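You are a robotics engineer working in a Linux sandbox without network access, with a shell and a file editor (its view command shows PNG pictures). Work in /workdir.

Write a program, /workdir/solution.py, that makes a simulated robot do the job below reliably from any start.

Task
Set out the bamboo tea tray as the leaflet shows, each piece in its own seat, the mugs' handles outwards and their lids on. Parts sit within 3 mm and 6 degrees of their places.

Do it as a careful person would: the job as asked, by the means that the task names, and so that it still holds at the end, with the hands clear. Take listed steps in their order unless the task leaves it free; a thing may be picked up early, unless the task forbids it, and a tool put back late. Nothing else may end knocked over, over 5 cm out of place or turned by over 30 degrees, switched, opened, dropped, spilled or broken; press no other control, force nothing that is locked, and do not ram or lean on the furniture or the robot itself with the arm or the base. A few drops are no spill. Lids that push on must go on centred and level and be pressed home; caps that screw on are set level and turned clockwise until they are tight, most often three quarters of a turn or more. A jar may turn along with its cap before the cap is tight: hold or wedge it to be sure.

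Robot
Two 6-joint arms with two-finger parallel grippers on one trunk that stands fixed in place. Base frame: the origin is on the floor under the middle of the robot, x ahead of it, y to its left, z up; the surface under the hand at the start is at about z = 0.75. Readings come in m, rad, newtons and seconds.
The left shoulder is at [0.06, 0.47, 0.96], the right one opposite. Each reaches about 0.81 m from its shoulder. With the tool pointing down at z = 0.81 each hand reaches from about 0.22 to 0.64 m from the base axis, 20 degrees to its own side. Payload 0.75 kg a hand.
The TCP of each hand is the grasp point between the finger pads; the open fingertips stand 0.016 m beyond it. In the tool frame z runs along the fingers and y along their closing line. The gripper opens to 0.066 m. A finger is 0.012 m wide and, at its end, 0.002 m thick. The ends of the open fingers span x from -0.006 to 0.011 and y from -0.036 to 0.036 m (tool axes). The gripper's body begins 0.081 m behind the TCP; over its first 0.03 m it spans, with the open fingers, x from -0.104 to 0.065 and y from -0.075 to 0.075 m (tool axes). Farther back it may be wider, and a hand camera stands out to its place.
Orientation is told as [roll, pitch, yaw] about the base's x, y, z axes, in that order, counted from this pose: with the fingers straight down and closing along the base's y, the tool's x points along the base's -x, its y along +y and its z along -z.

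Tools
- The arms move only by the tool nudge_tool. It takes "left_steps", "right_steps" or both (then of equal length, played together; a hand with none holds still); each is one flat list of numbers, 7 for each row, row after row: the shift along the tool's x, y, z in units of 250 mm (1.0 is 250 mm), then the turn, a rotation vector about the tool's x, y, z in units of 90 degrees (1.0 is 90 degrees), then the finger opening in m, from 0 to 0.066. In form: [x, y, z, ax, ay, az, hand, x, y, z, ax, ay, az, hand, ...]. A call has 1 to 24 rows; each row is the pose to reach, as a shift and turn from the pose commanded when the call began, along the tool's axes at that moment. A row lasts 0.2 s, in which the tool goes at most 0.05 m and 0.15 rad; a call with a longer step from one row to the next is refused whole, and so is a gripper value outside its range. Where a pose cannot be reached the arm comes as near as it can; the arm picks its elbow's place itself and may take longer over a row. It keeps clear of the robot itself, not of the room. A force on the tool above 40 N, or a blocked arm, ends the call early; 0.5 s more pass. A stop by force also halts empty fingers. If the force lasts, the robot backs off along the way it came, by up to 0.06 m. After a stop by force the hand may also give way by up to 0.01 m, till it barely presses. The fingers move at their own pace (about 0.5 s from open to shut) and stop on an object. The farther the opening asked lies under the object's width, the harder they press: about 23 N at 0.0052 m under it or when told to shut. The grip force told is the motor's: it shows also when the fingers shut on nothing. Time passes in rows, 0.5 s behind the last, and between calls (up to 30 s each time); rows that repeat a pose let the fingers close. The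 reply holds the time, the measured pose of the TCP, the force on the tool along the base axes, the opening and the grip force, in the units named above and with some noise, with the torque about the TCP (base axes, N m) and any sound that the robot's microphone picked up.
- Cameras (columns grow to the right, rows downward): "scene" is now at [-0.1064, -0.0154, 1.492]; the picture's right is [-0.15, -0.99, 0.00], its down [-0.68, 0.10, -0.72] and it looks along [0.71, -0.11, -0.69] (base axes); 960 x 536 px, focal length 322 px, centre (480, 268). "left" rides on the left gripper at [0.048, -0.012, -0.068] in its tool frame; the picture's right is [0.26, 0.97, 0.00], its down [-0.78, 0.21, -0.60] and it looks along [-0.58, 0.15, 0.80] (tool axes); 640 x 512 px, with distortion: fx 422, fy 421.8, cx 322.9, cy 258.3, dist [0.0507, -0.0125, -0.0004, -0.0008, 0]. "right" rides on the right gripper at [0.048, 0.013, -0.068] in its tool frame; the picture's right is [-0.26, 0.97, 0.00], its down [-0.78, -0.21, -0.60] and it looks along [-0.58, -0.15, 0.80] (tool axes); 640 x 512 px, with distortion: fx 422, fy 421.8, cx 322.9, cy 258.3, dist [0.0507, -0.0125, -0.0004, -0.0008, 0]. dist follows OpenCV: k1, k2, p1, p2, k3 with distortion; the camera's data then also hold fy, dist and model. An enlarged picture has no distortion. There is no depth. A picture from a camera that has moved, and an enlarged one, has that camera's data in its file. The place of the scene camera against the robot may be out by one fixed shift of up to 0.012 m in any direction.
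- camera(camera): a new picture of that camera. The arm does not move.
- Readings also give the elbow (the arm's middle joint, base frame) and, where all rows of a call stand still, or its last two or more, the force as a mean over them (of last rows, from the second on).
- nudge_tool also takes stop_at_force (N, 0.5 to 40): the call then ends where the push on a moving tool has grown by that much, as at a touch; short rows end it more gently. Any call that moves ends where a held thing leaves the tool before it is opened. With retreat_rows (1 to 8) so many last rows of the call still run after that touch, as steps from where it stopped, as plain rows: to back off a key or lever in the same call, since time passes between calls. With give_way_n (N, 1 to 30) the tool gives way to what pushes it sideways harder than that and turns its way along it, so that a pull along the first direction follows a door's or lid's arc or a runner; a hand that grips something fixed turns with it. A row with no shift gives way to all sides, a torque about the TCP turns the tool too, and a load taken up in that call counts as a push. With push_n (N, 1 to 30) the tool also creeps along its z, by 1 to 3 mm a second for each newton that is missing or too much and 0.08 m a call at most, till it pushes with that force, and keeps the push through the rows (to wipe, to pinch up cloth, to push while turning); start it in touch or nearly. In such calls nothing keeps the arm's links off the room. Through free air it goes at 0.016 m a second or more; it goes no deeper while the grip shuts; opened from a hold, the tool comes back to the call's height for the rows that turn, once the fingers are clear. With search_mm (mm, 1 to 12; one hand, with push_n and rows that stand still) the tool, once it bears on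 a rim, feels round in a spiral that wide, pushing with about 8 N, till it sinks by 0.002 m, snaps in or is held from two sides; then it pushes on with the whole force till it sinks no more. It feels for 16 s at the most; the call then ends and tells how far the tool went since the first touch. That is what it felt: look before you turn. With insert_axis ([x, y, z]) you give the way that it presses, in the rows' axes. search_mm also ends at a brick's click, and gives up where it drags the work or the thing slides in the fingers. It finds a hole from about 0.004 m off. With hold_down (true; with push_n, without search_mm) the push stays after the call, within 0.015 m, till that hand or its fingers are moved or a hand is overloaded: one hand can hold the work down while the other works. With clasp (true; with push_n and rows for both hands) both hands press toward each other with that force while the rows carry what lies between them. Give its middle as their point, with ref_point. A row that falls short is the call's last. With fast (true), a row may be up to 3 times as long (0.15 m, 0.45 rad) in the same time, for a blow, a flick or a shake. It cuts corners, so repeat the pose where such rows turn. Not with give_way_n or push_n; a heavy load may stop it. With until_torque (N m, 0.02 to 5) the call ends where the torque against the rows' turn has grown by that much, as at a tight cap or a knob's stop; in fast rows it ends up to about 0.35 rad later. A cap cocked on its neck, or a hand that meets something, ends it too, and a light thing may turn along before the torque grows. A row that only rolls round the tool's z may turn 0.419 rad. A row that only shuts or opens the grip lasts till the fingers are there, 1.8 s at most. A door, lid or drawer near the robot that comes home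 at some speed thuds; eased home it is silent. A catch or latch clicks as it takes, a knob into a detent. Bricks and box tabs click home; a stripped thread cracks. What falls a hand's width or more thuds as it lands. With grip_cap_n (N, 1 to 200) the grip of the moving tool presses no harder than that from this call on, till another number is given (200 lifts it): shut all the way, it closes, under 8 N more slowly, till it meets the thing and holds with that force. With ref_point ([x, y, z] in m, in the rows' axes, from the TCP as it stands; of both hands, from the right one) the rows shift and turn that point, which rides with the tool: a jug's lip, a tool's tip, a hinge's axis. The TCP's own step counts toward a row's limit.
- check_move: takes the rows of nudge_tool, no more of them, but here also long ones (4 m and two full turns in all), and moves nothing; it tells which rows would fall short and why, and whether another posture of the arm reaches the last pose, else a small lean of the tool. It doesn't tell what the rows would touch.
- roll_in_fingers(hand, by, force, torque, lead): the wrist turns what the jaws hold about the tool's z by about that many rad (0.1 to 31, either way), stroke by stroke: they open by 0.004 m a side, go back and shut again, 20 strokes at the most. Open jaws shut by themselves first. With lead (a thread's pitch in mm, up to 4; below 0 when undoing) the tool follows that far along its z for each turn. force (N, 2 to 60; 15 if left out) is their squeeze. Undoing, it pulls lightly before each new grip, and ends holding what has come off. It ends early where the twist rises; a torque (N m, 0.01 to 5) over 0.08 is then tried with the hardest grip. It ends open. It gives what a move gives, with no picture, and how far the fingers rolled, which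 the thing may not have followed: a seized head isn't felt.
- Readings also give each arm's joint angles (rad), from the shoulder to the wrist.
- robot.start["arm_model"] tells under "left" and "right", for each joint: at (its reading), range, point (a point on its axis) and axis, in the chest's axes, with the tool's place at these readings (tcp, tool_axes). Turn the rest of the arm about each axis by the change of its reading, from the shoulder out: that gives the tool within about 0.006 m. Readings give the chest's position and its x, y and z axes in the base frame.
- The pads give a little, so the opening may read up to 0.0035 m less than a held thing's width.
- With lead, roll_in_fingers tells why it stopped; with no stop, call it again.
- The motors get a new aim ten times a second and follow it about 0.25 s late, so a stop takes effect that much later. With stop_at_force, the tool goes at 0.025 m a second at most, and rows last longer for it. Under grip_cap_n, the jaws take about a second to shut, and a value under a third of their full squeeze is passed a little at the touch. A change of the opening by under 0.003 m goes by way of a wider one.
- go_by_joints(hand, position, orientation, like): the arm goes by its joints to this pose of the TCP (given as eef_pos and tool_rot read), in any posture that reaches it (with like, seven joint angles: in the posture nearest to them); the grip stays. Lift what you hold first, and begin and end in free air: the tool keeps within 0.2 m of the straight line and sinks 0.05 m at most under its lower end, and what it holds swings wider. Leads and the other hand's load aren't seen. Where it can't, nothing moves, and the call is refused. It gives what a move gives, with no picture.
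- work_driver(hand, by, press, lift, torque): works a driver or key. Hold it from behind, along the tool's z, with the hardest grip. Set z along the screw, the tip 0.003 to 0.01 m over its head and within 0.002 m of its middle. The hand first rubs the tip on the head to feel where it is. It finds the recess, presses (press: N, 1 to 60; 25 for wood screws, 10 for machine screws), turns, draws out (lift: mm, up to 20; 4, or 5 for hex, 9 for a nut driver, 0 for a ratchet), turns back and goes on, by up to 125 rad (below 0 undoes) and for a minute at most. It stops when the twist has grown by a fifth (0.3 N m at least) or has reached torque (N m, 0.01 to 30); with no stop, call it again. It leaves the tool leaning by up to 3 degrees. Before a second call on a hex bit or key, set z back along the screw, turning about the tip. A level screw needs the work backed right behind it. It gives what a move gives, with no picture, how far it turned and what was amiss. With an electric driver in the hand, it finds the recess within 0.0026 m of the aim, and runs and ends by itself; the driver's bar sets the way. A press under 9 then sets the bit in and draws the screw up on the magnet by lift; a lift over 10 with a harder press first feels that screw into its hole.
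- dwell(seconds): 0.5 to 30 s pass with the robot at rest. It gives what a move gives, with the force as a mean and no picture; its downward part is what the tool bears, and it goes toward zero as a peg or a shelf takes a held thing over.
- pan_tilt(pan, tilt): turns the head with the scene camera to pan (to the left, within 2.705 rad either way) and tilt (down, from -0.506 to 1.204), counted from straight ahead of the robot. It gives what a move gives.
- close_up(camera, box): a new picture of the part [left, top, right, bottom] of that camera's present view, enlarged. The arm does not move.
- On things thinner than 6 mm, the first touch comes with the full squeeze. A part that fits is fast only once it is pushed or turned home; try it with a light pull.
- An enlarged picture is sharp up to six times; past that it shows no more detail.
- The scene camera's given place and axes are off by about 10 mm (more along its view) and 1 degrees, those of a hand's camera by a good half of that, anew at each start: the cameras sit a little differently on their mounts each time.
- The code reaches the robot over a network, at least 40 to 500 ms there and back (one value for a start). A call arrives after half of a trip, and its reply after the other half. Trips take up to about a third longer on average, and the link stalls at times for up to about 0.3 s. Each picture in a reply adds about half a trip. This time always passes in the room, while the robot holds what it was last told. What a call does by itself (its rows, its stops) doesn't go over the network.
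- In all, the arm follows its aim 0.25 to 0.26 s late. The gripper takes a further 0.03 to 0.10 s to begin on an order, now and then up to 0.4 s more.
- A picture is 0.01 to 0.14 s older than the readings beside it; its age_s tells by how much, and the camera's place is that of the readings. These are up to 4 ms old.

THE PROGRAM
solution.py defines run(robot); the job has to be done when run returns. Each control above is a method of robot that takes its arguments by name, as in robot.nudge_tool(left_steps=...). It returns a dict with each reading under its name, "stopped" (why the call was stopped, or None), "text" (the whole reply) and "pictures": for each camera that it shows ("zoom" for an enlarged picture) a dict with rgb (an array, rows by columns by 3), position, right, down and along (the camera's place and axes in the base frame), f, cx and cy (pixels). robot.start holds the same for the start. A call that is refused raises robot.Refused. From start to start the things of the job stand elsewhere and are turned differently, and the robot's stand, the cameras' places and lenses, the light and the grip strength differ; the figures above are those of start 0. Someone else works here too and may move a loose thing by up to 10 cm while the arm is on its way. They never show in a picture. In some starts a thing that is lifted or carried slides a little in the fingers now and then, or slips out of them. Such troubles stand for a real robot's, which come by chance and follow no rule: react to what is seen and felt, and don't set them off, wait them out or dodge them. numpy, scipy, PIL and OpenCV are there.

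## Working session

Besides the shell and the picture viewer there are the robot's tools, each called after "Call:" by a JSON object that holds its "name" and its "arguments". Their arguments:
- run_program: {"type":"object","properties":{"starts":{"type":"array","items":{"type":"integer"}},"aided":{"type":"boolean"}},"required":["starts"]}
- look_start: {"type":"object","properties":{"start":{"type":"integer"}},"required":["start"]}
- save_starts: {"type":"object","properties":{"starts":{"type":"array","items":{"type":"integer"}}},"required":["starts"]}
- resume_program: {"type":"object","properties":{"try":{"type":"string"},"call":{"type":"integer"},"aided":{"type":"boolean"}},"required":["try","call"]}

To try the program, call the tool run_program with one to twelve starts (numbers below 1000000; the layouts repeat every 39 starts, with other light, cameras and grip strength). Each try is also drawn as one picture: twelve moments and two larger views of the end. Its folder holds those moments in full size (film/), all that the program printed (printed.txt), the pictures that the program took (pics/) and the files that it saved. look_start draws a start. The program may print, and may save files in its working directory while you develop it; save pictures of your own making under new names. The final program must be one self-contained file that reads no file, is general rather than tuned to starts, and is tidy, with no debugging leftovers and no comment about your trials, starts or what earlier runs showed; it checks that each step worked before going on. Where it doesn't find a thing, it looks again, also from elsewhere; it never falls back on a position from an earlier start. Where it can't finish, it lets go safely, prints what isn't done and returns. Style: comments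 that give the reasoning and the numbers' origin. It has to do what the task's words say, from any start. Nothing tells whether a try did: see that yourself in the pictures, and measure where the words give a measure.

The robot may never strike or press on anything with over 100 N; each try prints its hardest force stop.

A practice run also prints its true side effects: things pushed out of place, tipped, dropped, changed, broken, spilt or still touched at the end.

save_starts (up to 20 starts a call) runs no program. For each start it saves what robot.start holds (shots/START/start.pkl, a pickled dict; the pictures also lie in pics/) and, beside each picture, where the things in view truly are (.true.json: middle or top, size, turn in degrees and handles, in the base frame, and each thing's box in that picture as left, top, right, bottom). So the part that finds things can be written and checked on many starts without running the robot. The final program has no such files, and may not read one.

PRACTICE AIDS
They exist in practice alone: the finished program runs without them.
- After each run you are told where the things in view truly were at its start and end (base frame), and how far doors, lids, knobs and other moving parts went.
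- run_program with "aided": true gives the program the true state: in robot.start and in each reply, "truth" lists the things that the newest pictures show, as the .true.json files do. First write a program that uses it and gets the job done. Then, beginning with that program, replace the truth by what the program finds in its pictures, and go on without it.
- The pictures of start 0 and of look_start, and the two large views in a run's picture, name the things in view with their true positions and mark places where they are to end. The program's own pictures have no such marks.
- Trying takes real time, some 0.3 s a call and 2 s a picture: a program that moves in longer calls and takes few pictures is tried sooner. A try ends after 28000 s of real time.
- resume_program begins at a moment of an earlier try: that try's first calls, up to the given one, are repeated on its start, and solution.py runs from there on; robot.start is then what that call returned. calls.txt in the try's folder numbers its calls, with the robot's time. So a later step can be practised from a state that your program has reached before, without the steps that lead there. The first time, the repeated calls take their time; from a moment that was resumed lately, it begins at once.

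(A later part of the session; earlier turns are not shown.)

```bash
cd /workdir && cat src/k_route.py
```

```text
# --------------------------------------------------------------------------
# Routes.  A piece goes to its seat in one grip where one arm reaches both ends
# with it; else it is set down on the way, or passed from hand to hand.
# --------------------------------------------------------------------------

def other_side(side):
    return SIDES[1 - SIDES.index(side)]


class Seat:
    """A piece's place, given in the frame of what carries it.

    depth: how far above its place a piece first meets the seat's rim.
    slack: how far it may be off sideways and still go in.
    drops: heights over its place at which it may be let go, once the seat guides it.
    """

    def __init__(self, name, base, place, depth, slack, drops=(0,)):
        self.kind, self.base, self.place = KINDS[name], base, np.array(place) * MM
        self.depth, self.slack, self.drops = depth * MM, slack * MM, np.array(drops) * MM
        self.rot = turn(np.sign(place[1]) * np.pi / 2 * Z) if name == "mug" else np.eye(3)
        self.piece, self.upper = None, []
        if isinstance(base, Seat):
            base.upper.append(self)

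    def is_open(self):
        """Whether its piece may still be turned to rights: that is a mug, till it carries something."""
        return self.kind.name == "mug" and not any(seat.piece for seat in self.upper)

    def carrier(self):
        return self.base.piece if isinstance(self.base, Seat) else self.base

    def pose(self):
        base = self.carrier().pose
        if isinstance(self.base, Seat):
            base = self.base.kind.aligned(base, self.base.pose())
        return base @ pose_of(self.rot, self.place)

    def goals(self, route):
        """The poses in which a piece may be let go, their drops and their costs; none if something lies there."""
        likes, middle = self.kind.likes(), self.kind.mesh.middle
        core = middle + (self.kind.skin - middle) * [0.8, 0.8, 1]
        barred = route.terrain.headroom(shifted(self.pose(), self.depth * Z)[None], core)[0, 0] < -4 * MM
        drops = np.repeat(self.drops, len(likes))
        return (shifted(np.tile(self.pose() @ likes, (len(self.drops), 1, 1)), drops[:, None] * Z), drops,
                drops / (25 * MM) + (np.inf if barred else 0))

    def holds(self, piece):
        """Whether a piece is in this seat.

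        A piece that is down in its seat cannot be over 2 mm off sideways, so the tests that count
        are those of height and angle.  They are well within the task's 3 mm and 6 degrees, except
        for slim pieces, which lean by up to 4 degrees in their holes.  A piece that has passed
        is not taken out again for what may be the error of a distant look.
        """
        if not (piece.known and piece.kind is self.kind and self.carrier()):
            return False
        pose = self.pose()
        way = piece.middle - apply(pose, piece.mesh.middle)
        angle = (6.5 if self.kind.is_slim else 3.2 if self.is_open() else 4) * DEG
        errors = np.array([np.linalg.norm(way[:2]) / (3.5 * MM), way[2] / (2.4 * MM), -way[2] / (6 * MM),
                           self.kind.apart(piece.pose, pose) / angle])
        return errors.max() < (1.3 if piece is self.piece else 1)

    def lodge(self):
        """Ties its piece to the carrier.  A glimpse past other things can lead an estimate astray;
        that is undone here, and left for the last inspection to decide."""
        piece = self.piece
        if not self.holds(piece):
            piece.put(self.kind.aligned(self.pose(), piece.pose), piece.slack(1.5 * DEG, 0.8 * MM),
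                      self.carrier())
        elif piece.parent is not self.carrier():
            piece.put(piece.pose, piece.slack(1.5 * DEG, 0.8 * MM), self.carrier())
        piece.lodged = True


class Aside:
    """Stands in for a seat where a piece only has to get out of the way: off the tray, and far from a point."""

    depth = 0.0

    def __init__(self, point, distance=0.17):
        self.point, self.distance = point, distance

    def goals(self, route):
        spots, costs = route.free_spots(None, route.kind.rests[:1])
        kept = ((np.linalg.norm(spots[:, :2, 3] - self.point[:2], axis=1) > self.distance)
                & (distances(route.scene.tray.kind.solids, apply(inv(route.scene.tray.pose), spots[:, :3, 3]))
                   > 20 * MM))
        spots = (spots[kept][:100, None] @ route.likes).reshape(-1, 4, 4)
        return spots, np.zeros(len(spots)), np.repeat(costs[kept][:100], len(route.likes))

    @staticmethod
    def holds(piece):
        return False


class Leg:
    """One carry: the arm, its grip, the piece's pose as planned and as gripped, and where to."""

    def __init__(self, cost, side, grips, origin, tool):
        self.cost, self.side, self.origin = cost, side, origin
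        self.grip, self.width, self.opening = grips.poses[0], grips.widths[0], grips.openings[0]
        self.gripped, self.first_opening = tool @ inv(self.grip), self.opening
        self.target, self.drop, self.seated, self.taker = None, 0.0, False, None


class Route:
    RELAY, HANDOVER = 2.5, 3.0  # as much as a cramped and far-stretched grip costs

    def __init__(self, scene, piece, seat, rng, without=()):
        self.scene, self.piece, self.seat, self.rng = scene, piece, seat, rng
        self.kind, self.grips = piece.kind, grips_of(piece.kind).shunning(piece.tried_grips)
        self.holder = next((arm for arm in scene.arms if arm.held is piece), None)
        if self.holder:  # its present grip comes first, and is the only one to start with
            self.grips = Grips([inv(piece.pose) @ self.holder.pose, *self.grips.poses],
                               [self.holder.width + PAD_GIVE, *self.grips.widths], [0, *self.grips.costs])
        self.terrain = Terrain(scene, [piece, *without])
        self.likes = self.kind.likes()
        self.goals, self.drops, self.goal_costs = seat.goals(self)
        self.spots, self.spot_costs = np.zeros((0, 4, 4)), np.zeros(0)

    def rate(self, side, grips, poses, rise):
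        """The cost of each grip (columns) on the piece at each pose (rows)."""
        return self.rate_tools(side, poses[:, None] @ grips.poses, grips.openings, rise)

    def rate_tools(self, side, tools, openings, rise):
        cost = effort(side, tools, rise)
        for opening in np.unique(openings):
            chosen = np.isfinite(cost) & (openings == opening)
            cost[chosen] += self.terrain.crowding(side, tools[chosen], opening)
        return cost

    def picks(self, stage):
        """Tool poses to start with (rows) for each grip (columns), their openings and each arm's costs.

        Closing fingers can also turn a loose piece a little, if they start wider apart.
        """
        grips, pose = self.grips, self.piece.pose
        if self.holder:
            costs = {side: np.full((1, len(grips.costs)), np.inf) for side in SIDES}
            costs[self.holder.side][0, 0] = 0
            return (pose @ grips.poses)[None], grips.openings[None], costs
        poses = pose @ self.likes
        if self.kind.name == "divider" and pose[2, 2] < 0.7:  # either end may go down
            poses = np.vstack([poses, poses @ self.kind.upended])
        turns = [0 * Z]
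        if stage and not self.scene.is_held_fast(self.piece):
            light = self.kind.mass < 0.1
            swivels = light and bool(self.kind.spins or pose[2, 2] < 0.7)
            ways = [7 * X, 7 * Y] + [16 * Z] * swivels + [20 * X, 20 * Y] * (light and stage > 1)
            turns += [sign * way * DEG for way in ways for sign in (1, -1)]
        square = poses[:, None] @ grips.poses @ pose_of(pos=PAD)
        tools = np.tile(square, (len(turns), 1, 1, 1))
        tools[..., :3, :3] = np.vstack([turn(way) @ square[..., :3, :3] for way in turns])
        tools = tools @ pose_of(pos=-PAD)
        angles = np.repeat(np.linalg.norm(turns, axis=1), len(poses))[:, None]
        openings = np.minimum(grips.openings + 8 * MM * (angles > 10 * DEG), WIDE_OPEN).round(4)
        extra = grips.costs + (angles > 0) + angles / (15 * DEG)
        return tools, openings, {side: self.rate_tools(side, tools, openings, 40 * MM) + extra
                                 for side in SIDES}

    def free_spots(self, count, rests):
        """Random poses in which the piece would lie level, with room around it."""
        terrain, found = self.terrain, []
        for rest in rests:
            rot, tries = upright_turn(rest), 2500
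            skin = self.kind.skin @ rot.T
            foot = skin[skin[:, 2] < skin[:, 2].min() + 1.5 * MM]
            poses = np.tile(np.eye(4), (tries, 1, 1))
            poses[:, :3, :3] = about(2, self.rng.uniform(0, 2 * np.pi, tries))
            poses[:, :2, 3] = self.rng.normal([0.36, 0], [0.1, 0.14], (tries, 2))
            poses = poses[self.scene.open_ground.ravel()[terrain.cells(poses[:, :3, 3])]]
            under = terrain.cells(spread_over(poses, foot))
            floor = terrain.levels[under, 0].max(axis=1)
            poses[:, 2, 3] = floor - skin[:, 2].min()
            room = terrain.headroom(poses, skin)
            # The foot may bridge a pocket, if it is borne near its edge in each of eight directions.
            outward = (foot - foot.mean(axis=0))[:, :2] @ circle(0, 0, 1, 8).T
            borne = (terrain.lows[under] > floor[:, None] - 1 * MM) @ (outward >= 0.7 * outward.max(axis=0))
            good = (borne.all(axis=1) & (floor < TABLE_Z + 17 * MM) & (room[:, 3] > -1 * MM)
                    & self.scene.open_ground.ravel()[under].all(axis=1))
            cost = 0.3 * (room[:, 4] < -1 * MM) + 1.5 * (rest[2] < 0.9) + self.scene.brink(poses[:, :3, 3])
            found += list(zip(poses[good] @ pose_of(rot), cost[good]))[:count]
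        return (np.array([pose for pose, _ in found]).reshape(-1, 4, 4),
                np.array([cost for _, cost in found]))

    def to_seat(self, side, grips):
        return self.rate(side, grips, self.goals, self.seat.depth + 15 * MM) + self.goal_costs[:, None]

    def lay_relays(self, useful, rests, legs):
        """Picks spots on the way, each with the cost of going on from it in up to so many legs."""
        spots, own = self.free_spots(120 if self.kind.spins else 25, rests)
        self.spots = (spots[:, None] @ self.likes).reshape(-1, 4, 4)
        grips = {side: self.grips.only(useful[side]) for side in SIDES}
        there = {side: self.rate(side, grips[side], self.spots, 40 * MM).reshape(
            len(spots), len(self.likes), len(useful[side])).min(axis=1) for side in SIDES}
        onward = {side: self.to_seat(side, grips[side]).min(axis=0) for side in SIDES}
        for _ in range(legs):
            costs = self.RELAY + own + np.hstack([there[side] + grips[side].costs + onward[side]
                                                  for side in SIDES]).min(axis=1, initial=np.inf)
            onward = {side: np.minimum(onward[side], (there[side] + costs[:, None]).min(
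                axis=0, initial=np.inf)) for side in SIDES}
        kept = np.argsort(costs)[:min(np.isfinite(costs).sum(), 60)]
        self.spots = (spots[kept, None] @ self.likes).reshape(-1, 4, 4)
        self.spot_costs = np.repeat(costs[kept], len(self.likes))

    def onward(self, side, grips):
        """The cost of each way on (rows: goals, then spots) with each grip (columns)."""
        return np.vstack([self.to_seat(side, grips),
                          self.rate(side, grips, self.spots, 40 * MM) + self.spot_costs[:, None]])

    def aim(self, leg, grip):
        """Sets a leg's target for a grip, and returns what is left of the route's cost."""
        costs = self.onward(leg.side, Grips([grip], [leg.width], [0]))[:, 0]
        row = np.argmin(costs)
        if np.isfinite(costs[row]):
            leg.seated = row < len(self.goals) and isinstance(self.seat, Seat)
            leg.drop = self.drops[row] if leg.seated else 0.0
            leg.target = shifted(np.vstack([self.goals, self.spots])[row], -leg.drop * Z)
        return costs[row]

    def offers(self, side):
        """Tool poses in which a hand holds a piece out to the other, with their costs."""
        toward = 1 if side == "right" else -1
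        rots = [turn(toward * bearing * DEG * Z) @ turn(-lean * DEG * Y) @ FINGERS_DOWN
                @ turn(roll * DEG * Z) for bearing in (60, 90) for lean in (20, 40, 60)
                for roll in range(0, 360, 30)]
        # Well over the counter, so that a piece that slips is not lost.
        x = max(0.38, self.scene.home[0] - 0.15)
        tools = np.array([pose_of(rot, np.array([x, 0, z]) - rot @ PAD)
                          for z in (0.88, 0.93) for rot in rots])
        costs = effort(side, tools) + 6 * (tools[:, 2, 3] - 0.88)
        costs[self.terrain.headroom(tools, hand_points(side, 0.03))[:, 4] < 20 * MM] = np.inf
        return tools[np.isfinite(costs)], costs[np.isfinite(costs)]

    def handover(self, side, giving, taking, limit):
        """The cheapest passing of the piece under a limit: its cost, both grips, and the poses."""
        grips, taker, best = self.grips, other_side(side), None
        offers, offer_costs = self.offers(side)
        if not len(offers):
            return None
        takes = np.argsort(taking)[:min(np.isfinite(taking).sum(), 80)]
        spun = (self.likes[:, None] @ grips.poses[takes]).reshape(-1, 4, 4)
        takes = np.tile(takes, len(self.likes))
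        for give in np.argsort(giving)[:60]:
            if giving[give] + taking.min() + self.HANDOVER + 0.5 > limit:
                break
            relative = inv(grips.poses[give]) @ spun
            near = np.flatnonzero((relative[:, 2, 2] < np.cos(65 * DEG)) & (np.linalg.norm(
                spread_over(relative, PAD[None])[:, 0] - PAD, axis=1) > 14 * MM))
            pieces = offers @ inv(grips.poses[give])
            lowest = self.terrain.headroom(pieces, self.kind.skin)[:, 4]
            costs = (effort(taker, offers[:, None] @ relative[near]) + taking[takes[near]]
                     + np.where(lowest > 15 * MM, offer_costs, np.inf)[:, None]
                     + giving[give] + self.HANDOVER)
            solids = hand_solids(side, grips.openings[give])
            for column in np.argsort(costs.min(axis=0))[:25]:
                take, points = takes[near[column]], hand_points(taker, grips.openings[takes[near[column]]])
                if costs[:, column].min() >= limit:
                    break
                gap = distances(solids, apply(relative[near[column]], points)).min()
                if gap > 3 * MM:
                    tools = offers @ relative[near[column]]
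                    total = costs[:, column] + 0.5 * (gap < 6 * MM) + np.where(
                        self.terrain.headroom(tools, points)[:, 4] > 20 * MM, 0, np.inf)
                    row = np.argmin(total)
                    if total[row] < limit:
                        limit = total[row]
                        best = limit, give, take, pieces[row], tools[row]
        return best

    def first_leg(self):
        """The first leg of the cheapest route, or None.  Longer routes are tried only at need."""
        grips, best = self.grips, None
        if not np.isfinite(self.goal_costs).any():
            return None
        seat = {side: self.to_seat(side, grips).min(axis=0) + grips.costs for side in SIDES}

        def leg_for(cost, side, grip):
            row = np.argmin(picks[side][:, grip])
            leg = Leg(cost, side, grips.only([grip]), self.piece.pose, tools[row, grip])
            leg.first_opening = openings[row, grip]
            return leg

        for stage in range(3):
            tools, openings, picks = self.picks(stage)
            pick = {side: picks[side].min(axis=0) for side in SIDES}
            if stage:
                most = 30 if stage == 1 else 200
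                useful = {side: np.unique(np.concatenate(
                    [np.argsort(cost)[:min(np.isfinite(cost).sum(), most)]
                     for cost in (pick[side], seat[side])]
                    + [self.rng.permutation(len(grips.costs))[:100 * (stage - 1)]])) for side in SIDES}
                if not self.kind.is_slim:
                    self.lay_relays(useful, self.kind.rests[:1 if stage == 1 else 3], stage)
            onward = {side: seat[side] - grips.costs for side in SIDES}
            best = None
            for side in SIDES:
                if stage:
                    onward[side][useful[side]] = self.onward(side, grips.only(useful[side])).min(axis=0)
                total = pick[side] + onward[side]
                grip = np.argmin(total)
                if total[grip] < (best.cost if best else np.inf):
                    best = leg_for(total[grip], side, grip)
                    self.aim(best, best.grip)
            # Thin pieces do not stand by themselves; others are passed only as a last resort.
            for side in SIDES if stage > (not self.kind.is_slim) else ():
                taker = other_side(side)
                passed = self.handover(side, pick[side], onward[taker] + grips.costs,
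                                       best.cost if best else 30)
                if passed:
                    cost, give, take, offered, taken = passed
                    best = leg_for(cost, side, give)
                    best.target, best.taker = offered, Leg(0, taker, grips.only([take]), offered, taken)
                    self.aim(best.taker, best.taker.grip)
            if best and best.cost < (3.5, 12, np.inf)[stage]:
                break
        return best
```

```bash
cd /workdir && cat src/m_moves.py src/n_carry.py
```

```text
# --------------------------------------------------------------------------
# Getting about with the arms, and looking with their cameras.
# --------------------------------------------------------------------------

# Out of the scene camera's sight of the counter, and clear of the wall beside it.
PARKED = {side: pose_of(FINGERS_DOWN, [0.24, 1.04 * SHOULDER[side][1], 1.13]) for side in SIDES}


def hoisted(arm, pose, height):
    """Joint readings from a pose straight up to a height, drawn in and tipped where the arm must."""
    rise, path = max(height - pose[2, 3], 0), []
    for lift in np.linspace(0, rise, int(np.ceil(rise / 0.09)) + 1):
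        wrist = pose[:3, 3] + lift * Z - WRIST_TO_TCP * pose[:3, 2] - SHOULDER[arm.side]
        # With the elbow straight, the joints' friction reads as a force that stops the move.
        span = ARM_SPAN - min(3 * MM + 0.2 * lift, 25 * MM)
        over = np.linalg.norm(wrist[:2]) - np.sqrt(span ** 2 - wrist[2] ** 2)
        inward = max(over, 0) * unit(wrist * [1, 1, 0])
        path.append(arm.linkage.readings_for(shifted(pose, lift * Z - inward))[0])
    return list(np.clip(np.unwrap(path, axis=0), *JOINT_RANGE))


class Moves:
    APART = 0.3  # in y, of an idle hand from the middle and from a working one; each spans 0.11 m

    def __init__(self, robot, scene, rng):
        self.robot, self.scene, self.rng = robot, scene, rng
        self.arms = {arm.side: arm for arm in scene.arms}

    def travel(self, arm, pose):
        """Goes up, across and down, as low as is safe, so that what slips does not fall far."""
        terrain = Terrain(self.scene, [arm.held])
        points = hand_points(arm.side, round(max(arm.opening, arm.width), 2))
        if arm.held:
            points = np.vstack([points, apply(inv(arm.pose) @ arm.held.pose, arm.held.kind.skin)])
        tried = []
        for height in np.arange(0.8, 1.08, 0.02):
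            up, down = (hoisted(arm, end, height) for end in (arm.pose, pose))
            across = np.linspace(up[-1], down[-1], int(np.abs(down[-1] - up[-1]).max() / 0.04) + 2)
            tools = np.array([arm.linkage.at(joints)[0] for joints in across])
            tried.append((terrain.headroom(tools, points)[:, 4].min(), up[1:] + down[::-1]))
            if tried[-1][0] > 15 * MM:
                break
        arm.move(max(tried, key=lambda entry: entry[0])[1], Arm.TRAVEL)
        if arm.held:
            arm.held.loosen(arm.held.nudge(0.4))

    @staticmethod
    def is_parked(arm):
        return np.linalg.norm(arm.miss(PARKED[arm.side])) < 0.06

    def park(self, arm):
        if not self.is_parked(arm):
            self.travel(arm, PARKED[arm.side])
            self.resync(arm)

    def make_way_for(self, arm, point):
        """Parks the other hand, unless it watches from its own side and far from a point."""
        other = self.arms[other_side(arm.side)]
        aside = np.sign(SHOULDER[other.side][1]) * (other.pose[1, 3] - np.array([0, point[1]]))
        if np.any(aside < self.APART):
            self.park(other)

    def resync(self, arm):
        """Rows count from an aim that is never told; a move by joints makes it known again."""
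        joints = joints_for(arm.side, PARKED[arm.side])[0]
        for lift in (0, 0.03, -0.03):
            with contextlib.suppress(self.robot.Refused):
                return arm.jump(joints - [0, lift, 0, 0, 0, 0])

    def aimed_at(self, arm, point, ranges):
        """Random tool poses that have a point at these distances beyond and between the fingertips."""
        bearing, lean, roll = self.rng.uniform([-np.pi, 0, -np.pi], [np.pi, 0.8, np.pi],
                                               (len(ranges), 3)).T
        tools = np.tile(np.eye(4), (len(ranges), 1, 1))
        tools[:, :3, :3] = about(2, bearing) @ about(1, lean) @ FINGERS_DOWN @ about(2, roll)
        sights = apply(arm.mount, np.outer(ranges, [0, -0.12, 1]))
        return shifted(tools, point - np.einsum("nij,nj->ni", tools[:, :3, :3], sights))

    def vantage(self, point, arms):
        """Takes an empty hand to where its camera has a point before it, and returns the view."""
        count, terrain, found = 600, Terrain(self.scene), []
        for arm in (arm for arm in arms if not arm.held):
            tools = self.aimed_at(arm, point, np.full(count, 0.24))
            cost = effort(arm.side, tools) + self.rng.uniform(0, 0.7, count) + 0.5 * self.is_parked(arm)
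            for index in np.argsort(cost)[:min(np.isfinite(cost).sum(), 40)]:
                if terrain.headroom(tools[index, None], hand_points(arm.side, WIDE_OPEN))[0, 4] > 30 * MM:
                    found.append((cost[index], arm, tools[index]))
                    break
        if not found:
            return None
        _, arm, tool = min(found, key=lambda entry: entry[0])
        self.park(self.arms[other_side(arm.side)])
        arm.opening = WIDE_OPEN
        self.travel(arm, tool)
        return arm.view()

    def post_watcher(self, worker, tool, points):
        """Takes the idle hand to where it sees some points while the worker's is at a tool pose.

        A hand's own fingers hide the foot of what they hold, and its arm hides it from the head.
        """
        arm, middle = self.arms[other_side(worker.side)], points.mean(axis=0)
        tools = self.aimed_at(arm, middle, self.rng.uniform(0.25, 0.8, 6000))
        aside = np.sign(SHOULDER[arm.side][1]) * (tools[:, 1, 3, None] - [0, middle[1]])
        tools = tools[np.all(aside > self.APART + 0.02, axis=1) & (tools[:, 0, 3] > 0.25)]
        pixel = arm.wide.pixels(middle)
        if np.all(np.abs(pixel - arm.wide.centre - [0, -60]) < [60, 110]) and not self.is_parked(arm):
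            tools = np.vstack([arm.pose[None], tools])
        eyes = spread_over(tools, arm.mount[None, :3, 3])[:, 0]
        cost = (0.5 * effort(arm.side, tools) + 2 * np.linalg.norm(eyes - middle, axis=1)
                + np.minimum(10 * np.linalg.norm(tools[:, :3, 3] - arm.pose[:3, 3], axis=1), 0.5))
        terrain, solids = Terrain(self.scene, [worker.held]), hand_solids(worker.side, worker.width)
        chosen = np.argsort(cost)[:min(np.isfinite(cost).sum(), 80)]
        room = terrain.headroom(tools[chosen], hand_points(arm.side, WIDE_OPEN))[:, 4]
        chosen = chosen[room > 30 * MM]
        for index in chosen:
            rays = points + np.arange(6, 260, 6)[:, None, None] * MM * unit(eyes[index] - points)
            barred = ((rays[..., 2] < terrain.levels[terrain.cells(rays), 0])
                      | (distances(solids, apply(inv(tool), rays.reshape(-1, 3))) < 0).reshape(len(rays), -1))
            cost[index] += 4 * barred.any(axis=0).mean()
        if not len(chosen):
            return None
        best = tools[chosen[np.argmin(cost[chosen])]]
        if not np.array_equal(best, arm.pose):
            arm.opening = WIDE_OPEN
            self.travel(arm, best)
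        return arm

    def calibrate(self, arm):
        """Learns how a hand and its camera truly lie, from the fingers and the boards in its view."""
        toward, views = np.sign(SHOULDER[arm.side][1]), []
        for x, y in ((-0.03, 0.06), (-0.05, 0.0), (0.02, 0.1), (0.0, 0.3), (-0.1, 0.33)):
            view = self.vantage(self.scene.home + [x, toward * y, 0.02], [arm])
            if view:
                views.append(view)
                self.scene.observe(view)
        if views:
            self.scene.follow_fingers(views, arm)

    def look_for(self, piece):
        """Whether any of a few looks from other sides finds a piece where it is thought to be."""
        views = (self.vantage(piece.middle, self.scene.arms) for _ in range(3))
        return any(view and self.scene.observe(view).get(piece) for view in views)

    def examine(self, piece):
        """Looks at a piece from close by; at a toppled one from three sides, to tell its top from its foot."""
        upward = np.zeros(3)
        for look in range(3):
            view = piece.known and (piece.toppled or not look) and self.vantage(piece.middle, self.scene.arms)
            if view:
                self.scene.observe(view)
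                if self.scene.refind(view, piece) and piece.toppled:
                    favoured, upended = self.scene.weigh_ends(view, piece)
                    upward += favoured
                    if upward @ piece.pose[:3, 2] < -0.04:  # like outlines score within 0.02 of each other
                        piece.put(upended, piece.slack(4 * DEG, 2 * MM), beside=view.camera)
                        piece.oriented = False
                        self.scene.follow(view, piece)
        piece.toppled = False

    def hunt(self, wanted):
        """Looks from close by at some pieces, and over the whole counter for those not surely found."""
        for piece in wanted:
            self.examine(piece)
        for spot in itertools.product((-0.04, 0.11, -0.18), (0.3, 0.45, 0.15, 0, -0.15, -0.3, -0.45)):
            unsure = [piece for piece in wanted if not piece.known or piece.merit < SURE]
            view = unsure and self.vantage(self.scene.home + [*self.rng.normal(spot, 0.02), 0], self.scene.arms)
            if view:
                self.scene.observe(view)
                leads = [piece for piece in unsure if piece.known]
                for piece in leads:
                    piece.known = False
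                self.scene.search([view], unsure, max([0.6] + [piece.merit for piece in leads]))
                for piece in unsure:
                    if piece.known:  # at a picture's edge, a sliver of something else can pass for it
                        piece.merit = 0.0
                        self.examine(piece)
                    else:
                        piece.known = piece in leads
        for piece in wanted:  # nothing on the counter looks more like it
            piece.merit, piece.known = SURE, piece.known and piece.misses < 2


# --------------------------------------------------------------------------
# Handling one piece.
# --------------------------------------------------------------------------

class Rethink(Exception):
    """Nothing is amiss, but a closer look has outdated the plan."""


class Carry:
    HOVER = 22 * MM  # over a piece or a rim, before a look has refined the estimate

    def __init__(self, moves, eyes, route):
        self.moves, self.eyes, self.scene = moves, eyes, eyes.scene
        self.piece, self.seat, self.watcher = route.piece, route.seat, None
        self.inside = False  # whether the piece may be between its seat's walls

    def run(self, leg):
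        """Picks the piece up and sets it down; a grip that turns out otherwise gets a new route."""
        if not self.moves.arms[leg.side].held:
            self.pick(leg)
        for _ in range(6):
            try:
                if leg.taker:
                    self.pass_over(leg)
                    leg = leg.taker
                return self.put_down(leg)
            except Rethink:
                leg = Route(self.scene, self.piece, self.seat, self.moves.rng).first_leg()
                if not leg:
                    break
        raise Trouble(f"the {self.piece.name} cannot be set down as it is held")

    def way_out(self, pose, tool, width):
        """The direction in which open fingers leave the piece: out of a hollow, else upward."""
        if width < 7 * MM and self.piece.name in ("mug", "organiser"):
            return pose[:3, 2]
        return unit(Z - tool[2, 1] * tool[:3, 1])

    def above(self, pose, tool, width):
        """Two tool poses on the way to a grip: clear of the piece's top, and just short of it."""
        near = shifted(tool, 16 * MM * self.way_out(pose, tool, width))
        top = apply(pose, self.piece.kind.skin)[:, 2].max()
        return shifted(near, max(top + self.HOVER - apply(near, PAD)[2], 8 * MM) * Z), near

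    def gripped_now(self, leg):
        """The pose in which a leg's grip will hold the piece, by the latest estimate."""
        now = self.piece.kind.aligned(self.piece.pose, leg.origin)
        if np.linalg.norm(now[:3, 3] - leg.origin[:3, 3]) > 8 * MM or turn_angle(now, leg.origin) > 0.2:
            raise Rethink
        return now @ inv(leg.origin) @ leg.gripped

    def close_on(self, arm, leg, pose):
        """Shuts the fingers and checks by their width that they hold the piece."""
        piece = self.piece
        arm.set_fingers(0)
        if not max(leg.width - 6 * MM, 0.2 * MM) < arm.width < leg.width + 3 * MM:
            piece.misses += 1
            piece.loosen(piece.slack(4 * DEG, 4 * MM))
            raise Trouble(f"the {arm.side} hand missed the {piece.name}")
        arm.held, arm.held_width, arm.linkage.load = piece, arm.width, piece.kind.mass
        piece.handled, piece.toppled = True, False
        across = arm.pose[:3, 1]  # the pads have centred it between them
        piece.put(shifted(pose, -across * (across @ arm.miss(pose @ leg.grip))),
                  piece.slack(1 * DEG, 0.3 * MM), arm.linkage)
        piece.loosen(piece.nudge(1.6))

    def pick(self, leg):
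        arm, piece = self.moves.arms[leg.side], self.piece
        piece.tried_grips.append(leg.grip)
        self.moves.make_way_for(arm, piece.middle)
        arm.opening = leg.first_opening
        self.moves.travel(arm, self.above(leg.gripped, leg.gripped @ leg.grip, leg.width)[0])
        if not self.eyes.glance():
            raise Trouble("something has been moved")
        view = arm.view()
        if self.scene.observe(view).get(piece) is not None and not self.scene.refind(view, piece):
            raise Trouble(f"the {piece.name} is not where it was")
        if self.seat.holds(piece):
            raise Rethink
        pose = self.gripped_now(leg)
        hover, near = self.above(pose, pose @ leg.grip, leg.width)
        arm.glide([hover, near], Arm.APPROACH)
        try:
            if self.eyes.check(arm, piece, closely=False) is False:
                raise Trouble(f"the {piece.name} is not where it was")
            pose = self.gripped_now(leg)
        except Rethink:
            arm.glide([hover], Arm.APPROACH)
            raise
        tool = pose @ leg.grip
        arm.reach_in(self.above(pose, tool, leg.width)[1], tool)
        fast = self.scene.is_held_fast(piece)
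        self.close_on(arm, leg, pose)
        arm.glide([shifted(arm.pose, (36 if fast else 20) * MM * Z)], 2 * Arm.CREEP, free=False)

    def grip_now(self, arm, leg):
        """The tool's pose in the held piece's frame, by the latest estimate."""
        return inv(self.piece.kind.aligned(self.piece.pose, arm.pose @ inv(leg.grip))) @ arm.pose

    def check_grip(self, arm, leg):
        """A route's margins cover a grip that is off by a few degrees and millimetres."""
        if self.eyes.check(arm, self.piece, True, self.watcher) is False:
            raise Trouble(f"the {self.piece.name} is not in the {arm.side} hand as thought")
        grip = self.grip_now(arm, leg)
        if (turn_angle(grip, leg.grip) > 5 * DEG
                or np.linalg.norm(apply(grip, PAD) - apply(leg.grip, PAD)) > 3 * MM):
            tool = self.tool_at(arm, leg, leg.drop)[None]
            if leg.taker or np.isinf(effort(arm.side, tool, self.seat.depth + 15 * MM)
                                     + Terrain(self.scene, [self.piece]).crowding(arm.side, tool, leg.opening)):
                raise Rethink

    def pass_over(self, leg):
        take = leg.taker
        giver, taker = self.moves.arms[leg.side], self.moves.arms[take.side]
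        self.watcher = None
        self.moves.make_way_for(giver, leg.target[:3, 3])
        self.moves.travel(giver, leg.target @ leg.grip)
        self.check_grip(giver, leg)
        giver.glide([leg.target @ self.grip_now(giver, leg)], Arm.APPROACH)
        taker.opening = take.opening
        self.piece.tried_grips.append(take.grip)
        try:
            for back in (0.1, 0.035, 0.015, 0):
                tool = self.gripped_now(take) @ take.grip @ pose_of(pos=-back * Z)
                if back == 0.1:
                    self.moves.travel(taker, tool)
                    continue
                taker.glide([tool], Arm.APPROACH if back else Arm.CREEP * 2)
                giver.view()
                if back:
                    self.eyes.check(taker, self.piece, closely=back > 0.02)
            taker.settle(tool, 1 * MM)
            self.close_on(taker, take, self.gripped_now(take))
        except (Trouble, Rethink):
            self.withdraw(taker, take)
            raise Rethink from None
        self.withdraw(giver, leg)

    def withdraw(self, arm, leg):
        """Takes one hand away from a piece that the other holds."""
        arm.let_go(leg.opening + 4 * MM)
        if not self.moves.is_parked(arm):
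            arm.glide([arm.pose @ pose_of(pos=-0.06 * Z)], Arm.APPROACH)
            self.moves.park(arm)

    def target(self, leg):
        return self.seat.kind.aligned(self.seat.pose(), leg.target) if leg.seated else leg.target

    def tool_at(self, arm, leg, height, aside=0.0):
        """Where the hand has to be for the piece to be so high over its target.

        Between a seat's walls little of it shows, and a turn would lever the seat up.  So
        there a look may shift it by 1.5 mm and turn it by 1.5 degrees at most.
        """
        pose, grip = shifted(self.target(leg), height * Z + aside), self.grip_now(arm, leg)
        if self.inside:
            now = arm.pose @ inv(grip)
            way = pose[:3, 3] - now[:3, 3]
            excess = max(np.linalg.norm(way[:2]) / (1.5 * MM), turn_angle(now, pose) / (1.5 * DEG), 1)
            pose = between(shifted(now, way[2] * Z), pose, 1 / excess)
        return pose @ grip

    def height(self, leg):
        """How high the piece's foot is over its target; a caught, tilted one counts by its high end."""
        skin = self.piece.kind.skin
        rise = (skin[skin[:, 2] < 0.5 * MM] @ self.piece.pose[2, :3]).max()
        return self.piece.pose[2, 3] - self.target(leg)[2, 3] + max(rise - 1.2 * MM, 0)

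    def stroke(self, arm, leg, goal, aside=0.0):
        """Lowers the piece to a height, and looks how far it has come; else the hand's place tells."""
        arm.glide([self.tool_at(arm, leg, goal, aside)], Arm.CREEP, free=False)
        self.inside = self.piece.lodged = True
        self.piece.loosen(self.piece.nudge(0.5))
        self.seat.carrier().loosen(self.seat.carrier().nudge(0.3))
        self.eyes.check(arm, self.piece, False, self.watcher)
        return self.height(leg)

    def descend(self, arm, leg, rim, aside):
        """Lowers the piece past a rim, and on for as long as it follows; returns its height."""
        goal, needed, home = rim - 4 * MM, rim - 2.2 * MM, leg.drop + 2 * MM
        while True:
            height = self.stroke(arm, leg, goal if goal > home else leg.drop, aside)
            if not home < height < needed:
                break
            goal, needed, aside = height - 11 * MM, height - min(5 * MM, 0.3 * (height - leg.drop)), 0.0
        if home < height < min(home + 2.5 * MM, rim - 1.5 * MM):  # the joints' friction leaves as much
            height = self.stroke(arm, leg, leg.drop - 2 * MM)
        return height

    def insert(self, arm, leg):
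        """Lowers the piece into its seat in short strokes, each checked by a look.

        The hand scatters by half a millimetre, about as much as the tightest seats allow.
        A stroke that a rim stops presses with a few newtons only, and is tried anew, aimed against
        the way it drifted.  After the third the aim spirals outward, in case the estimate is off.
        """
        seat, piece = self.seat, self.piece
        rim, height, drift = seat.depth, seat.depth, np.zeros(3)
        for attempt in range(20):
            aside = 0.3 * MM * np.sqrt(max(attempt - 2, 0)) * turn(2.4 * attempt * Z)[0] - drift
            if attempt:
                arm.glide([shifted(arm.pose, max(rim + 6 * MM - height, 0) * Z)], 1.5 * Arm.CREEP, free=False)
                self.inside = piece.lodged = rim < seat.depth
            arm.glide([self.tool_at(arm, leg, rim + 4 * MM, aside)], 1.5 * Arm.CREEP, free=not self.inside)
            if attempt % 6 == 5:
                self.check_grip(arm, leg)
            else:
                self.eyes.check(arm, piece, attempt % 3 == 0, self.watcher)
            arm.settle(self.tool_at(arm, leg, rim + 3 * MM, aside), seat.slack,
                       apply(inv(arm.pose), piece.pose[:3, 3]), 2 if self.inside else 4)
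            height = self.descend(arm, leg, rim, aside)
            # Far out, the arm's sag eats up the last millimetres; well within the rim it may drop these.
            if height <= leg.drop + np.clip(seat.depth - 3.5 * MM, 2 * MM, min(2 + 0.4 * attempt, 4) * MM):
                return
            if height > seat.depth - 2.2 * MM:  # it met the rim after 0.6 of the stroke
                strayed = (piece.pose - self.target(leg))[:3, 3] - aside
                drift = (drift + 0.6 * np.clip(strayed * [1, 1, 0], -2.5 * MM, 2.5 * MM)) / 2
            # A piece that is stopped farther down is tried from there, and every third time from the top.
            rim = height if height < seat.depth - 8 * MM and attempt % 3 != 1 else seat.depth
        raise Trouble(f"the {piece.name} does not go into its seat")

    def put_down(self, leg):
        """Lowers the piece into its seat or onto a spot, and draws the open hand clear."""
        arm, piece = self.moves.arms[leg.side], self.piece
        carrier, depth = (self.seat.carrier(), self.seat.depth) if leg.seated else (None, 0.0)
        self.moves.make_way_for(arm, leg.target[:3, 3])
        self.moves.travel(arm, self.tool_at(arm, leg, depth + self.HOVER))
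        self.watcher = None
        if leg.seated:
            lower = piece.kind.skin[piece.kind.skin[:, 2] < 14 * MM]
            self.watcher = self.moves.post_watcher(
                arm, self.tool_at(arm, leg, depth),
                apply(shifted(leg.target, (depth + 2 * MM) * Z), lower[::len(lower) // 16 + 1]))
        self.check_grip(arm, leg)
        if not leg.seated:
            arm.glide([self.tool_at(arm, leg, height) for height in (8 * MM, 0)], Arm.CREEP, free=False)
        elif carrier.misses > 1:
            raise Trouble(f"the {carrier.name} is not where it was")
        else:
            self.insert(arm, leg)
        pose = shifted(piece.pose, (self.target(leg)[2, 3] - piece.pose[2, 3]) * Z)
        arm.let_go(leg.opening)
        piece.put(pose, piece.slack(2 * DEG, np.array([1.2, 1.2, 1.2 + 0.3 * leg.drop / MM]) * MM),
                  carrier, arm.linkage)
        arm.glide(self.above(pose, arm.pose, leg.width)[::-1], Arm.APPROACH, free=False)
        if self.eyes.check(arm, piece, True, self.watcher) is False and not self.moves.look_for(piece):
            piece.forget()
            raise Trouble(f"the {piece.name} did not stay where it was put")
        if not leg.seated:
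            piece.tried_grips.clear()
```

```bash
cd /workdir && cat exp/hooks.py exp/mode.py exp/state.py exp/sum.sh exp/ck.sh; ls runs | tail -30; nproc; free -g
```

```text
# ===== development hooks (not part of the final program) =====
import pickle as _pk, time as _t, traceback as _tb, json as _js, glob as _gl
cv2.setNumThreads(1)
np.set_printoptions(precision=1, suppress=True, linewidth=200)
_S = dict(log=None, t=0.0, truth=None, job=None, pic=0, calls=0)
_TN = {'bamboo':'tray','infuser mug':'mug','tea infuser':'infuser','lid':'lid','spoon':'spoon','organiser':'organiser','divider':'divider','milk':'milk','breakfast':'red carton','masala':'yellow carton','mint':'green carton','sugar':'sugar stick','coffee':'coffee stick'}
def L(*a):
    if _S['log']: print('%6.1f c%d' % (_S['t'], _S['calls']), *a, file=_S['log'], flush=True)
class _Robot:
    def __init__(s, r): s.r = r; s.start = r.start; s.Refused = r.Refused
    def __getattr__(s, n):
        f = getattr(s.r, n)
        def g(**k):
            _S['calls'] += 1
            if _S['t'] > _S.get('limit', 1e9) or os.path.exists('/workdir/STOP'): raise SystemError('time limit')
            try: rep = f(**k)
            except s.Refused as e: L('REFUSED', n, str(e)[:200]); raise
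            _S['t'] = rep.get('time', _S['t']); _S['truth'] = rep.get('truth', _S['truth']); _S['rep'] = rep
            if rep.get('stopped'): L('STOPPED', rep['stopped'])
            if n == 'nudge_tool':
                extra = [l for l in rep['text'].split('\n') if not l.startswith(('left', 'right', 'time', 'chest', 'head'))]
                if extra: L('TEXT', ' | '.join(extra)[:300])
            return rep
        return g
def _wrap(cls, name, before=None, after=None):
    f = getattr(cls, name)
    def g(self, *a, **k):
        try: before and before(self, *a, **k)
        except Exception: L('HOOKFAIL', name, _tb.format_exc().splitlines()[-1])
        t0 = _t.process_time()
        try: r = f(self, *a, **k)
        except (Trouble, Rethink) as e:
            if not getattr(e, 'seen', 0): L('TROUBLE in' if isinstance(e, Trouble) else 'NOTE rethink in', name, e); e.seen = 1
            raise
        except ValueError as e:
            if not getattr(e, 'seen', 0): L('TROUBLE ValueError', _tb.format_exc()); e.seen = 1
            raise
        _S['dt'] = _t.process_time() - t0
        try: after and after(self, r, *a, **k)
        except Exception: L('HOOKFAIL', name, _tb.format_exc().splitlines()[-1])
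        return r
    setattr(cls, name, g)
def _short(t): return ''.join(w[:3] for w in t.name.split())
def _state(sc): return dict(things=[(t.name, t.known, t.pose.copy()) for t in sc.boards + sc.pieces], home=sc.home)
def _after_observe(sc, res, view):
    _S['pic'] += 1
    if not hasattr(view, 'tag'): return
    L('  see', view.tag, ' '.join('%s:%.2f%s' % (_short(t), t.fit.presence, '' if x else '!') for t, x in res.items() if x is not None))
    with open('looks.pkl', 'ab') as f:
        _pk.dump(dict(_state(sc), tag=view.tag, cam=view.pose.copy(), arms=[(a.side, a.pose.copy(), a.width, a.linkage.places.copy()) for a in sc.arms]), f)
def _tag(self, v, *a, **k): v.tag = '%d_%s%s' % (_S['calls'], getattr(self, 'side', ''), 'zoom' if a and a[0] is not None else '')
def _tilt(T): return np.degrees(np.arccos(np.clip(-T[2, 2], -1, 1)))
def _legtext(l):
    return '%s cost %.1f w%.0f pad%s lean %.0f>%.0f %s' % (l.side, l.cost, l.width * 1e3, apply(l.grip, PAD) * 1e3, _tilt(l.gripped @ l.grip), _tilt(l.target @ l.grip),
        ('HAND ' + _legtext(l.taker)) if l.taker else 'seat drop %.0f' % (l.drop * 1e3) if l.seated else 'relay %s' % (l.target[:3, 3] * 1e3))
def _toseat():
    c = _S.get('carry'); P = c.seat.pose()
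    return six_of(inv(P) @ c.piece.kind.aligned(c.piece.pose, P)) * [57.3, 57.3, 57.3, 1e3, 1e3, 1e3]
def _after_check(self, r, arm, piece, *a, **k):
    o = ''
    c = _S.get('carry'); leg = _S.get('leg')
    if c and c.piece is piece and leg:
        if arm.held and leg.side == arm.side: o += ' inhand %s' % (six_of(inv(leg.grip) @ c.grip_now(arm, leg)) * [57.3, 57.3, 57.3, 1e3, 1e3, 1e3])
        if leg.seated and c.seat.carrier() and (arm.held or piece.parent is not None): o += ' toseat %s' % _toseat()
    L(' check', piece.name, r, '%.2f' % getattr(getattr(piece, 'fit', None), 'presence', -1), o, _truth(piece))
def _truth(piece):
    if not _S['truth']: return ''
    c = [t for t in _S['truth'] if any(k in t['name'] and v == piece.name for k, v in _TN.items())]
    if not c: return ''
    t = min(c, key=lambda t: np.linalg.norm(np.array(t['centre']) - piece.middle))
    return 'est-true %s tilt %.0f/%s' % ((piece.middle - t['centre']) * 1e3, np.degrees(np.arccos(piece.pose[2, 2])), t['tilt'])
def _after_move(arm, r, path, pace, free=True):
    T = arm.linkage.at(path[-1])[0]
    L('   move %s pace %.1f miss %s dq %s F %s w %.1f' % (arm.side[0], pace * 1e3, arm.miss(T) * 1e3, (path[-1] - arm.joints) * 1e3, np.array(_S['rep'][arm.side + '_wrist_force']), arm.width * 1e3))
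def _dump(sc, name): _pk.dump(dict(_state(sc), clutter=sc.clutter[::3, ::3], suspected=sc.suspected[::3, ::3], ground=sc.open_ground[::3, ::3], cam=sc.camera.pose), open(name, 'wb'))
def _after_survey(self, r):
    sc = self.scene
    L('SURVEY missing', [t.name for t in sc.boards + sc.pieces if not t.known], 'cpu %.0f' % _S['dt'])
    if not _S.get('surveyed'): _dump(sc, 'survey.pkl')
    _dump(sc, 'last_survey.pkl')
    _S['surveyed'] = 1
def _before_carry(self, leg):
    _S['carry'] = self; _S['leg'] = leg
    L('CARRY', self.piece.name, self.piece.middle * 1e3, 'tilt %.0f' % np.degrees(np.arccos(self.piece.pose[2, 2])), 'seat', getattr(self.seat, 'place', np.zeros(3)) * 1e3, _legtext(leg), 'cpu %.0f' % _t.process_time())
def _before_leg(self, leg, n):
    if leg is not _S['leg'] and leg is not _S['leg'].taker: L('NOTE new leg', _legtext(leg))
    _S['leg'] = leg; L(' ' + n)
def _after_settle(arm, r, *a, **k):
    if arm.held and _S['leg'].seated: L('  settled', arm.held.name, _toseat())
def _after_review(job, r):
    now = [bool(s.piece) for s in job.seats]
    if now != _S.get('seated'): L('SEATED', ''.join('#' if x else '.' for x in now))
    _S['seated'] = now
_wrap(Scene, 'observe', after=_after_observe)
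_wrap(Scene, 'follow_fingers', after=lambda s, f, v, a: L('NOTE fingers', f))
_wrap(Scene, 'enter', after=lambda s, r, v, t, f, *a: L('  found', t.name, '%.2f' % f.merit, t.middle * 1e3, 'tilt %.0f' % np.degrees(np.arccos(t.pose[2, 2])), _truth(t)))
_wrap(Scene, 'refind', after=lambda s, r, v, p: L('  refind', p.name, r, 'cpu %.1f' % _S['dt']))
_wrap(Scene, 'refind_held', after=lambda s, r, v, p: L('NOTE refind_held', p.name, r))
_rp = Scene.read_print
def _read_print(view, piece, others):
    z = piece.pose[:3, 2].copy(); _rp(view, piece, others)
    if z @ piece.pose[:3, 2] < 0: L('NOTE upended', piece.name)
Scene.read_print = staticmethod(_read_print)
_wrap(Arm, 'view', after=_tag); _wrap(Eyes, 'zoom', after=_tag)
_wrap(Arm, 'move', after=_after_move); _wrap(Arm, 'settle', after=_after_settle)
_wrap(Arm, 'set_fingers', after=lambda a, r, o: L('   fingers %s asked %.1f read %.1f' % (a.side[0], o * 1e3, a.width * 1e3)))
_wrap(Eyes, 'check', after=_after_check); _wrap(Eyes, 'survey', after=_after_survey)
_wrap(Eyes, 'glance', after=lambda s, r: L('  glance' if r else 'NOTE glance', r, [t.name for t in s.scene.things() if t.misses], 'cpu %.1f' % _S['dt']))
_wrap(Carry, 'run', before=_before_carry)
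_wrap(Carry, 'stroke', after=lambda c, h, arm, leg, goal, aside=0: L('  STROKE', c.piece.name, 'goal %.1f got %.1f' % (goal * 1e3, h * 1e3), _toseat(), 'bend %.2f wrist %.2f' % (arm.joints[2] - 0.196, arm.joints[4])))
_wrap(Moves, 'post_watcher', after=lambda m, a, *k: L('  watcher', a and a.pose[:3, 3] * 1e3, 'cpu %.1f' % _S['dt']))
_wrap(Job, 'next_route', after=lambda s, r, seats: L('plan cpu %.1f' % _S['dt'], 'NO ROUTE %s' % [x.kind.name for x in seats] if not r else ''))
_wrap(Job, 'inspect', before=lambda s: L('NOTE inspect'), after=lambda s, v: L('NOTE votes', ' '.join('%s%+d' % (x.kind.name[:3], v[x]) for x in s.seats)))
_wrap(Job, 'bring_tray', after=lambda s, r, sh: L('NOTE tray asked %.0f slid %.0f' % (sh * 1e3, s.slid * 1e3), (s.scene.tray.pose[:3, 3] - s.scene.home) * 1e3))
_wrap(Job, 'slide_tray'); _wrap(Job, 'advance')
_wrap(Job, 'set_down', before=lambda s, a: L('NOTE set_down', a.held.name))
_wrap(Job, 'clearing_route', after=lambda s, r, seats: L('NOTE clearing', r and r[0].piece.name, 'cpu %.1f' % _S['dt']))
_wrap(Scene, 'weigh_ends', after=lambda s, r, v, p: L('NOTE ends', p.name, '%.2f' % (r[0] @ p.pose[:3, 2]), _truth(p)))
_wrap(Job, 'uncovering_route', after=lambda s, r, seats: L('NOTE uncovering', r and r[0].piece.name))
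_wrap(Moves, 'look_for', after=lambda s, r, p: L('NOTE look_for', p.name, r))
def _b_handle(s, v, m, o): _S['mugpose'] = m.pose.copy(), m.oriented
def _a_handle(s, r, v, m, o):
    a = np.degrees(turn_angle(_S['mugpose'][0], m.pose))
    if a > 2 or m.oriented != _S['mugpose'][1]: L('NOTE handle' if a > 8 else '  handle', 'turned %.1f' % a, m.oriented)
_wrap(Scene, 'read_handle', before=_b_handle, after=_a_handle)
_wrap(Job, 'recover', before=lambda s: L('RECOVER'))
_wrap(Job, 'review', after=_after_review)
_wrap(Job, 'begin', after=lambda s, r: _dump(s.scene, 'calibrated.pkl'))
_wrap(Moves, 'hunt', before=lambda s, w: L('NOTE hunt', [p.name for p in w if not p.known]))
_wrap(Job, '__init__', after=lambda s, *a: _S.update(job=s))
for _n in ('pick', 'pass_over', 'put_down'): _wrap(Carry, _n, before=lambda s, leg, n=_n: _before_leg(s, leg, n))
_run = run
def run(robot):
    _S['log'] = open('log.txt', 'w')
    try:
        exec(open('/workdir/exp/mode.py').read(), globals())
        mode(_Robot(robot))
    except Exception:
        L(_tb.format_exc()); print(_tb.format_exc().splitlines()[-1])
    L('END cpu %.0f' % _t.process_time())
def mode(robot):
    _S['limit'] = 3500
    _run(robot)
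# state.py : helper; job_at(run, call) gives a Job with the estimate at a look, and the last chart
import sys; _argv=sys.argv; __name__='x'
exec(open('/workdir/exp/t_plan.py').read())
os.environ['CAL']='1'
def looks(run):
    out={}
    with open('/workdir/runs/%s/looks.pkl'%run,'rb') as f:
        while True:
            try: d=pickle.load(f)
            except Exception: return out
            out[int(d['tag'].split('_')[0])]=d
def job_at(run,n,last=False):
    L=looks(run); n=max(k for k in L if k<=n)
    job=job_from(run); sc=job.scene
    if last:
        d=pickle.load(open('/workdir/runs/%s/last_survey.pkl'%run,'rb'))
        sc.clutter,sc.suspected,sc.open_ground=(np.kron(x,np.ones((3,3),x.dtype)) for x in (d['clutter'],d['suspected'],d['ground']))
    for t,(nm,k,p) in zip(sc.boards+sc.pieces,L[n]['things']):
        if k: t.put(p,np.eye(6)*1e-8); t.merit=1
        else: t.known=False
    job.review(); return job
def terrain_pic(sc,centre,half=0.15,k=4,gain=2500,name='a'):
    c=((np.array(centre[:2])-Terrain.CORNER)/0.002).astype(int); r=int(half/0.002)
    h=Terrain(sc).levels[:,0].reshape(Terrain.SHAPE)[max(c[0]-r,0):c[0]+r,max(c[1]-r,0):c[1]+r][::-1,::-1]
    cv2.imwrite('/workdir/tmp/%s.png'%name,cv2.resize(cv2.applyColorMap(np.uint8(np.clip((h-0.75)*gain,0,255)),cv2.COLORMAP_TURBO),None,fx=k,fy=k,interpolation=0))
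#!/bin/sh
# sum.sh run : one line for each carry, with the count of settles (pecks) and the troubles
awk '/CARRY|SEATED|TROUBLE|NO ROUTE|NOTE|STOPPED|REFUSED|SURVEY|END|Error/ {if(n) printf "@%dp\n", n; n=0; print} /settled/ {n++}' runs/$1/log.txt | grep -v "SEATED\|SURVEY missing \[\]\|NOTE fingers True\|hunt \[\]\|NOTE inspect" | sed -e 's/  */ /g' -e 's/\[ /[/g' -e 's/ \]/]/g' -e 's/\.[0-9]\([] ]\)/\1/g' -e 's/\.\([] ]\)/\1/g' -e 's/ seat \[[^]]*\]//' -e 's/pad\[[^]]*\] //g' -e 's/ cpu [0-9]*//' -e 's/ *[0-9]* c/c/' -e 's/CARRY //' -e 's/NOTE //' -e 's/ tilt 0//' -e 's/ seat drop 0//' -e 's/ cost / /g' -e 's/ lean / /g' -e 's/right /R/g' -e 's/left /L/g' | cut -c1-${W:-130} | awk '{k=$0; sub(/^c[0-9]* /,"",k); gsub(/[-0-9]/,"",k); if(k ~ /TROUBLE|NO ROUTE|SURVEY|hunt/ || prevT){ c[k]++; if(c[k]>2){prevT=(k ~ /TROUBLE/); sk++; next} } prevT=(k ~ /TROUBLE/); if(sk){printf " (..%d)", sk; sk=0}; if($0 ~ /^@/) printf " %s", $0; else printf "\n%s", $0} END{print ""}'
#!/bin/sh
# ck.sh run from to [pattern] : compact raw log
awk -v a=$2 -v b=$3 '{n=substr($2,2)+0} n>=a&&n<=b' runs/$1/log.txt | grep -E "${4:-check|settled|TROUBLE|NOTE|CARRY|fingers|found|STOP}" | sed -e 's/  */ /g' -e 's/\[ /[/g' -e 's/ \]/]/g' -e 's/^ *[0-9.]* //' -e 's/ check [a-z ]* \([TF]\)[a-z]*/ \1/' -e 's/settled [a-z ]*/S /' -e 's/inhand /h/' -e 's/toseat /s/' -e 's/est-true /e/' | cut -c1-${W:-150}
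017_start3
017_start6
017_start7
017_start8
018_start20
018_start21
018_start22
018_start23
018_start24
018_start25
018_start26
018_start27
018_start28
018_start29
018_start30
018_start31
019_start44
019_start63
020_start102
020_start23
020_start27
020_start32
020_start33
020_start34
020_start35
020_start36
020_start37
020_start38
020_start69
020_start83
2
               total        used        free      shared  buff/cache   available
Mem:               3           0           3           0           0           3
Swap:              0           0           0
```

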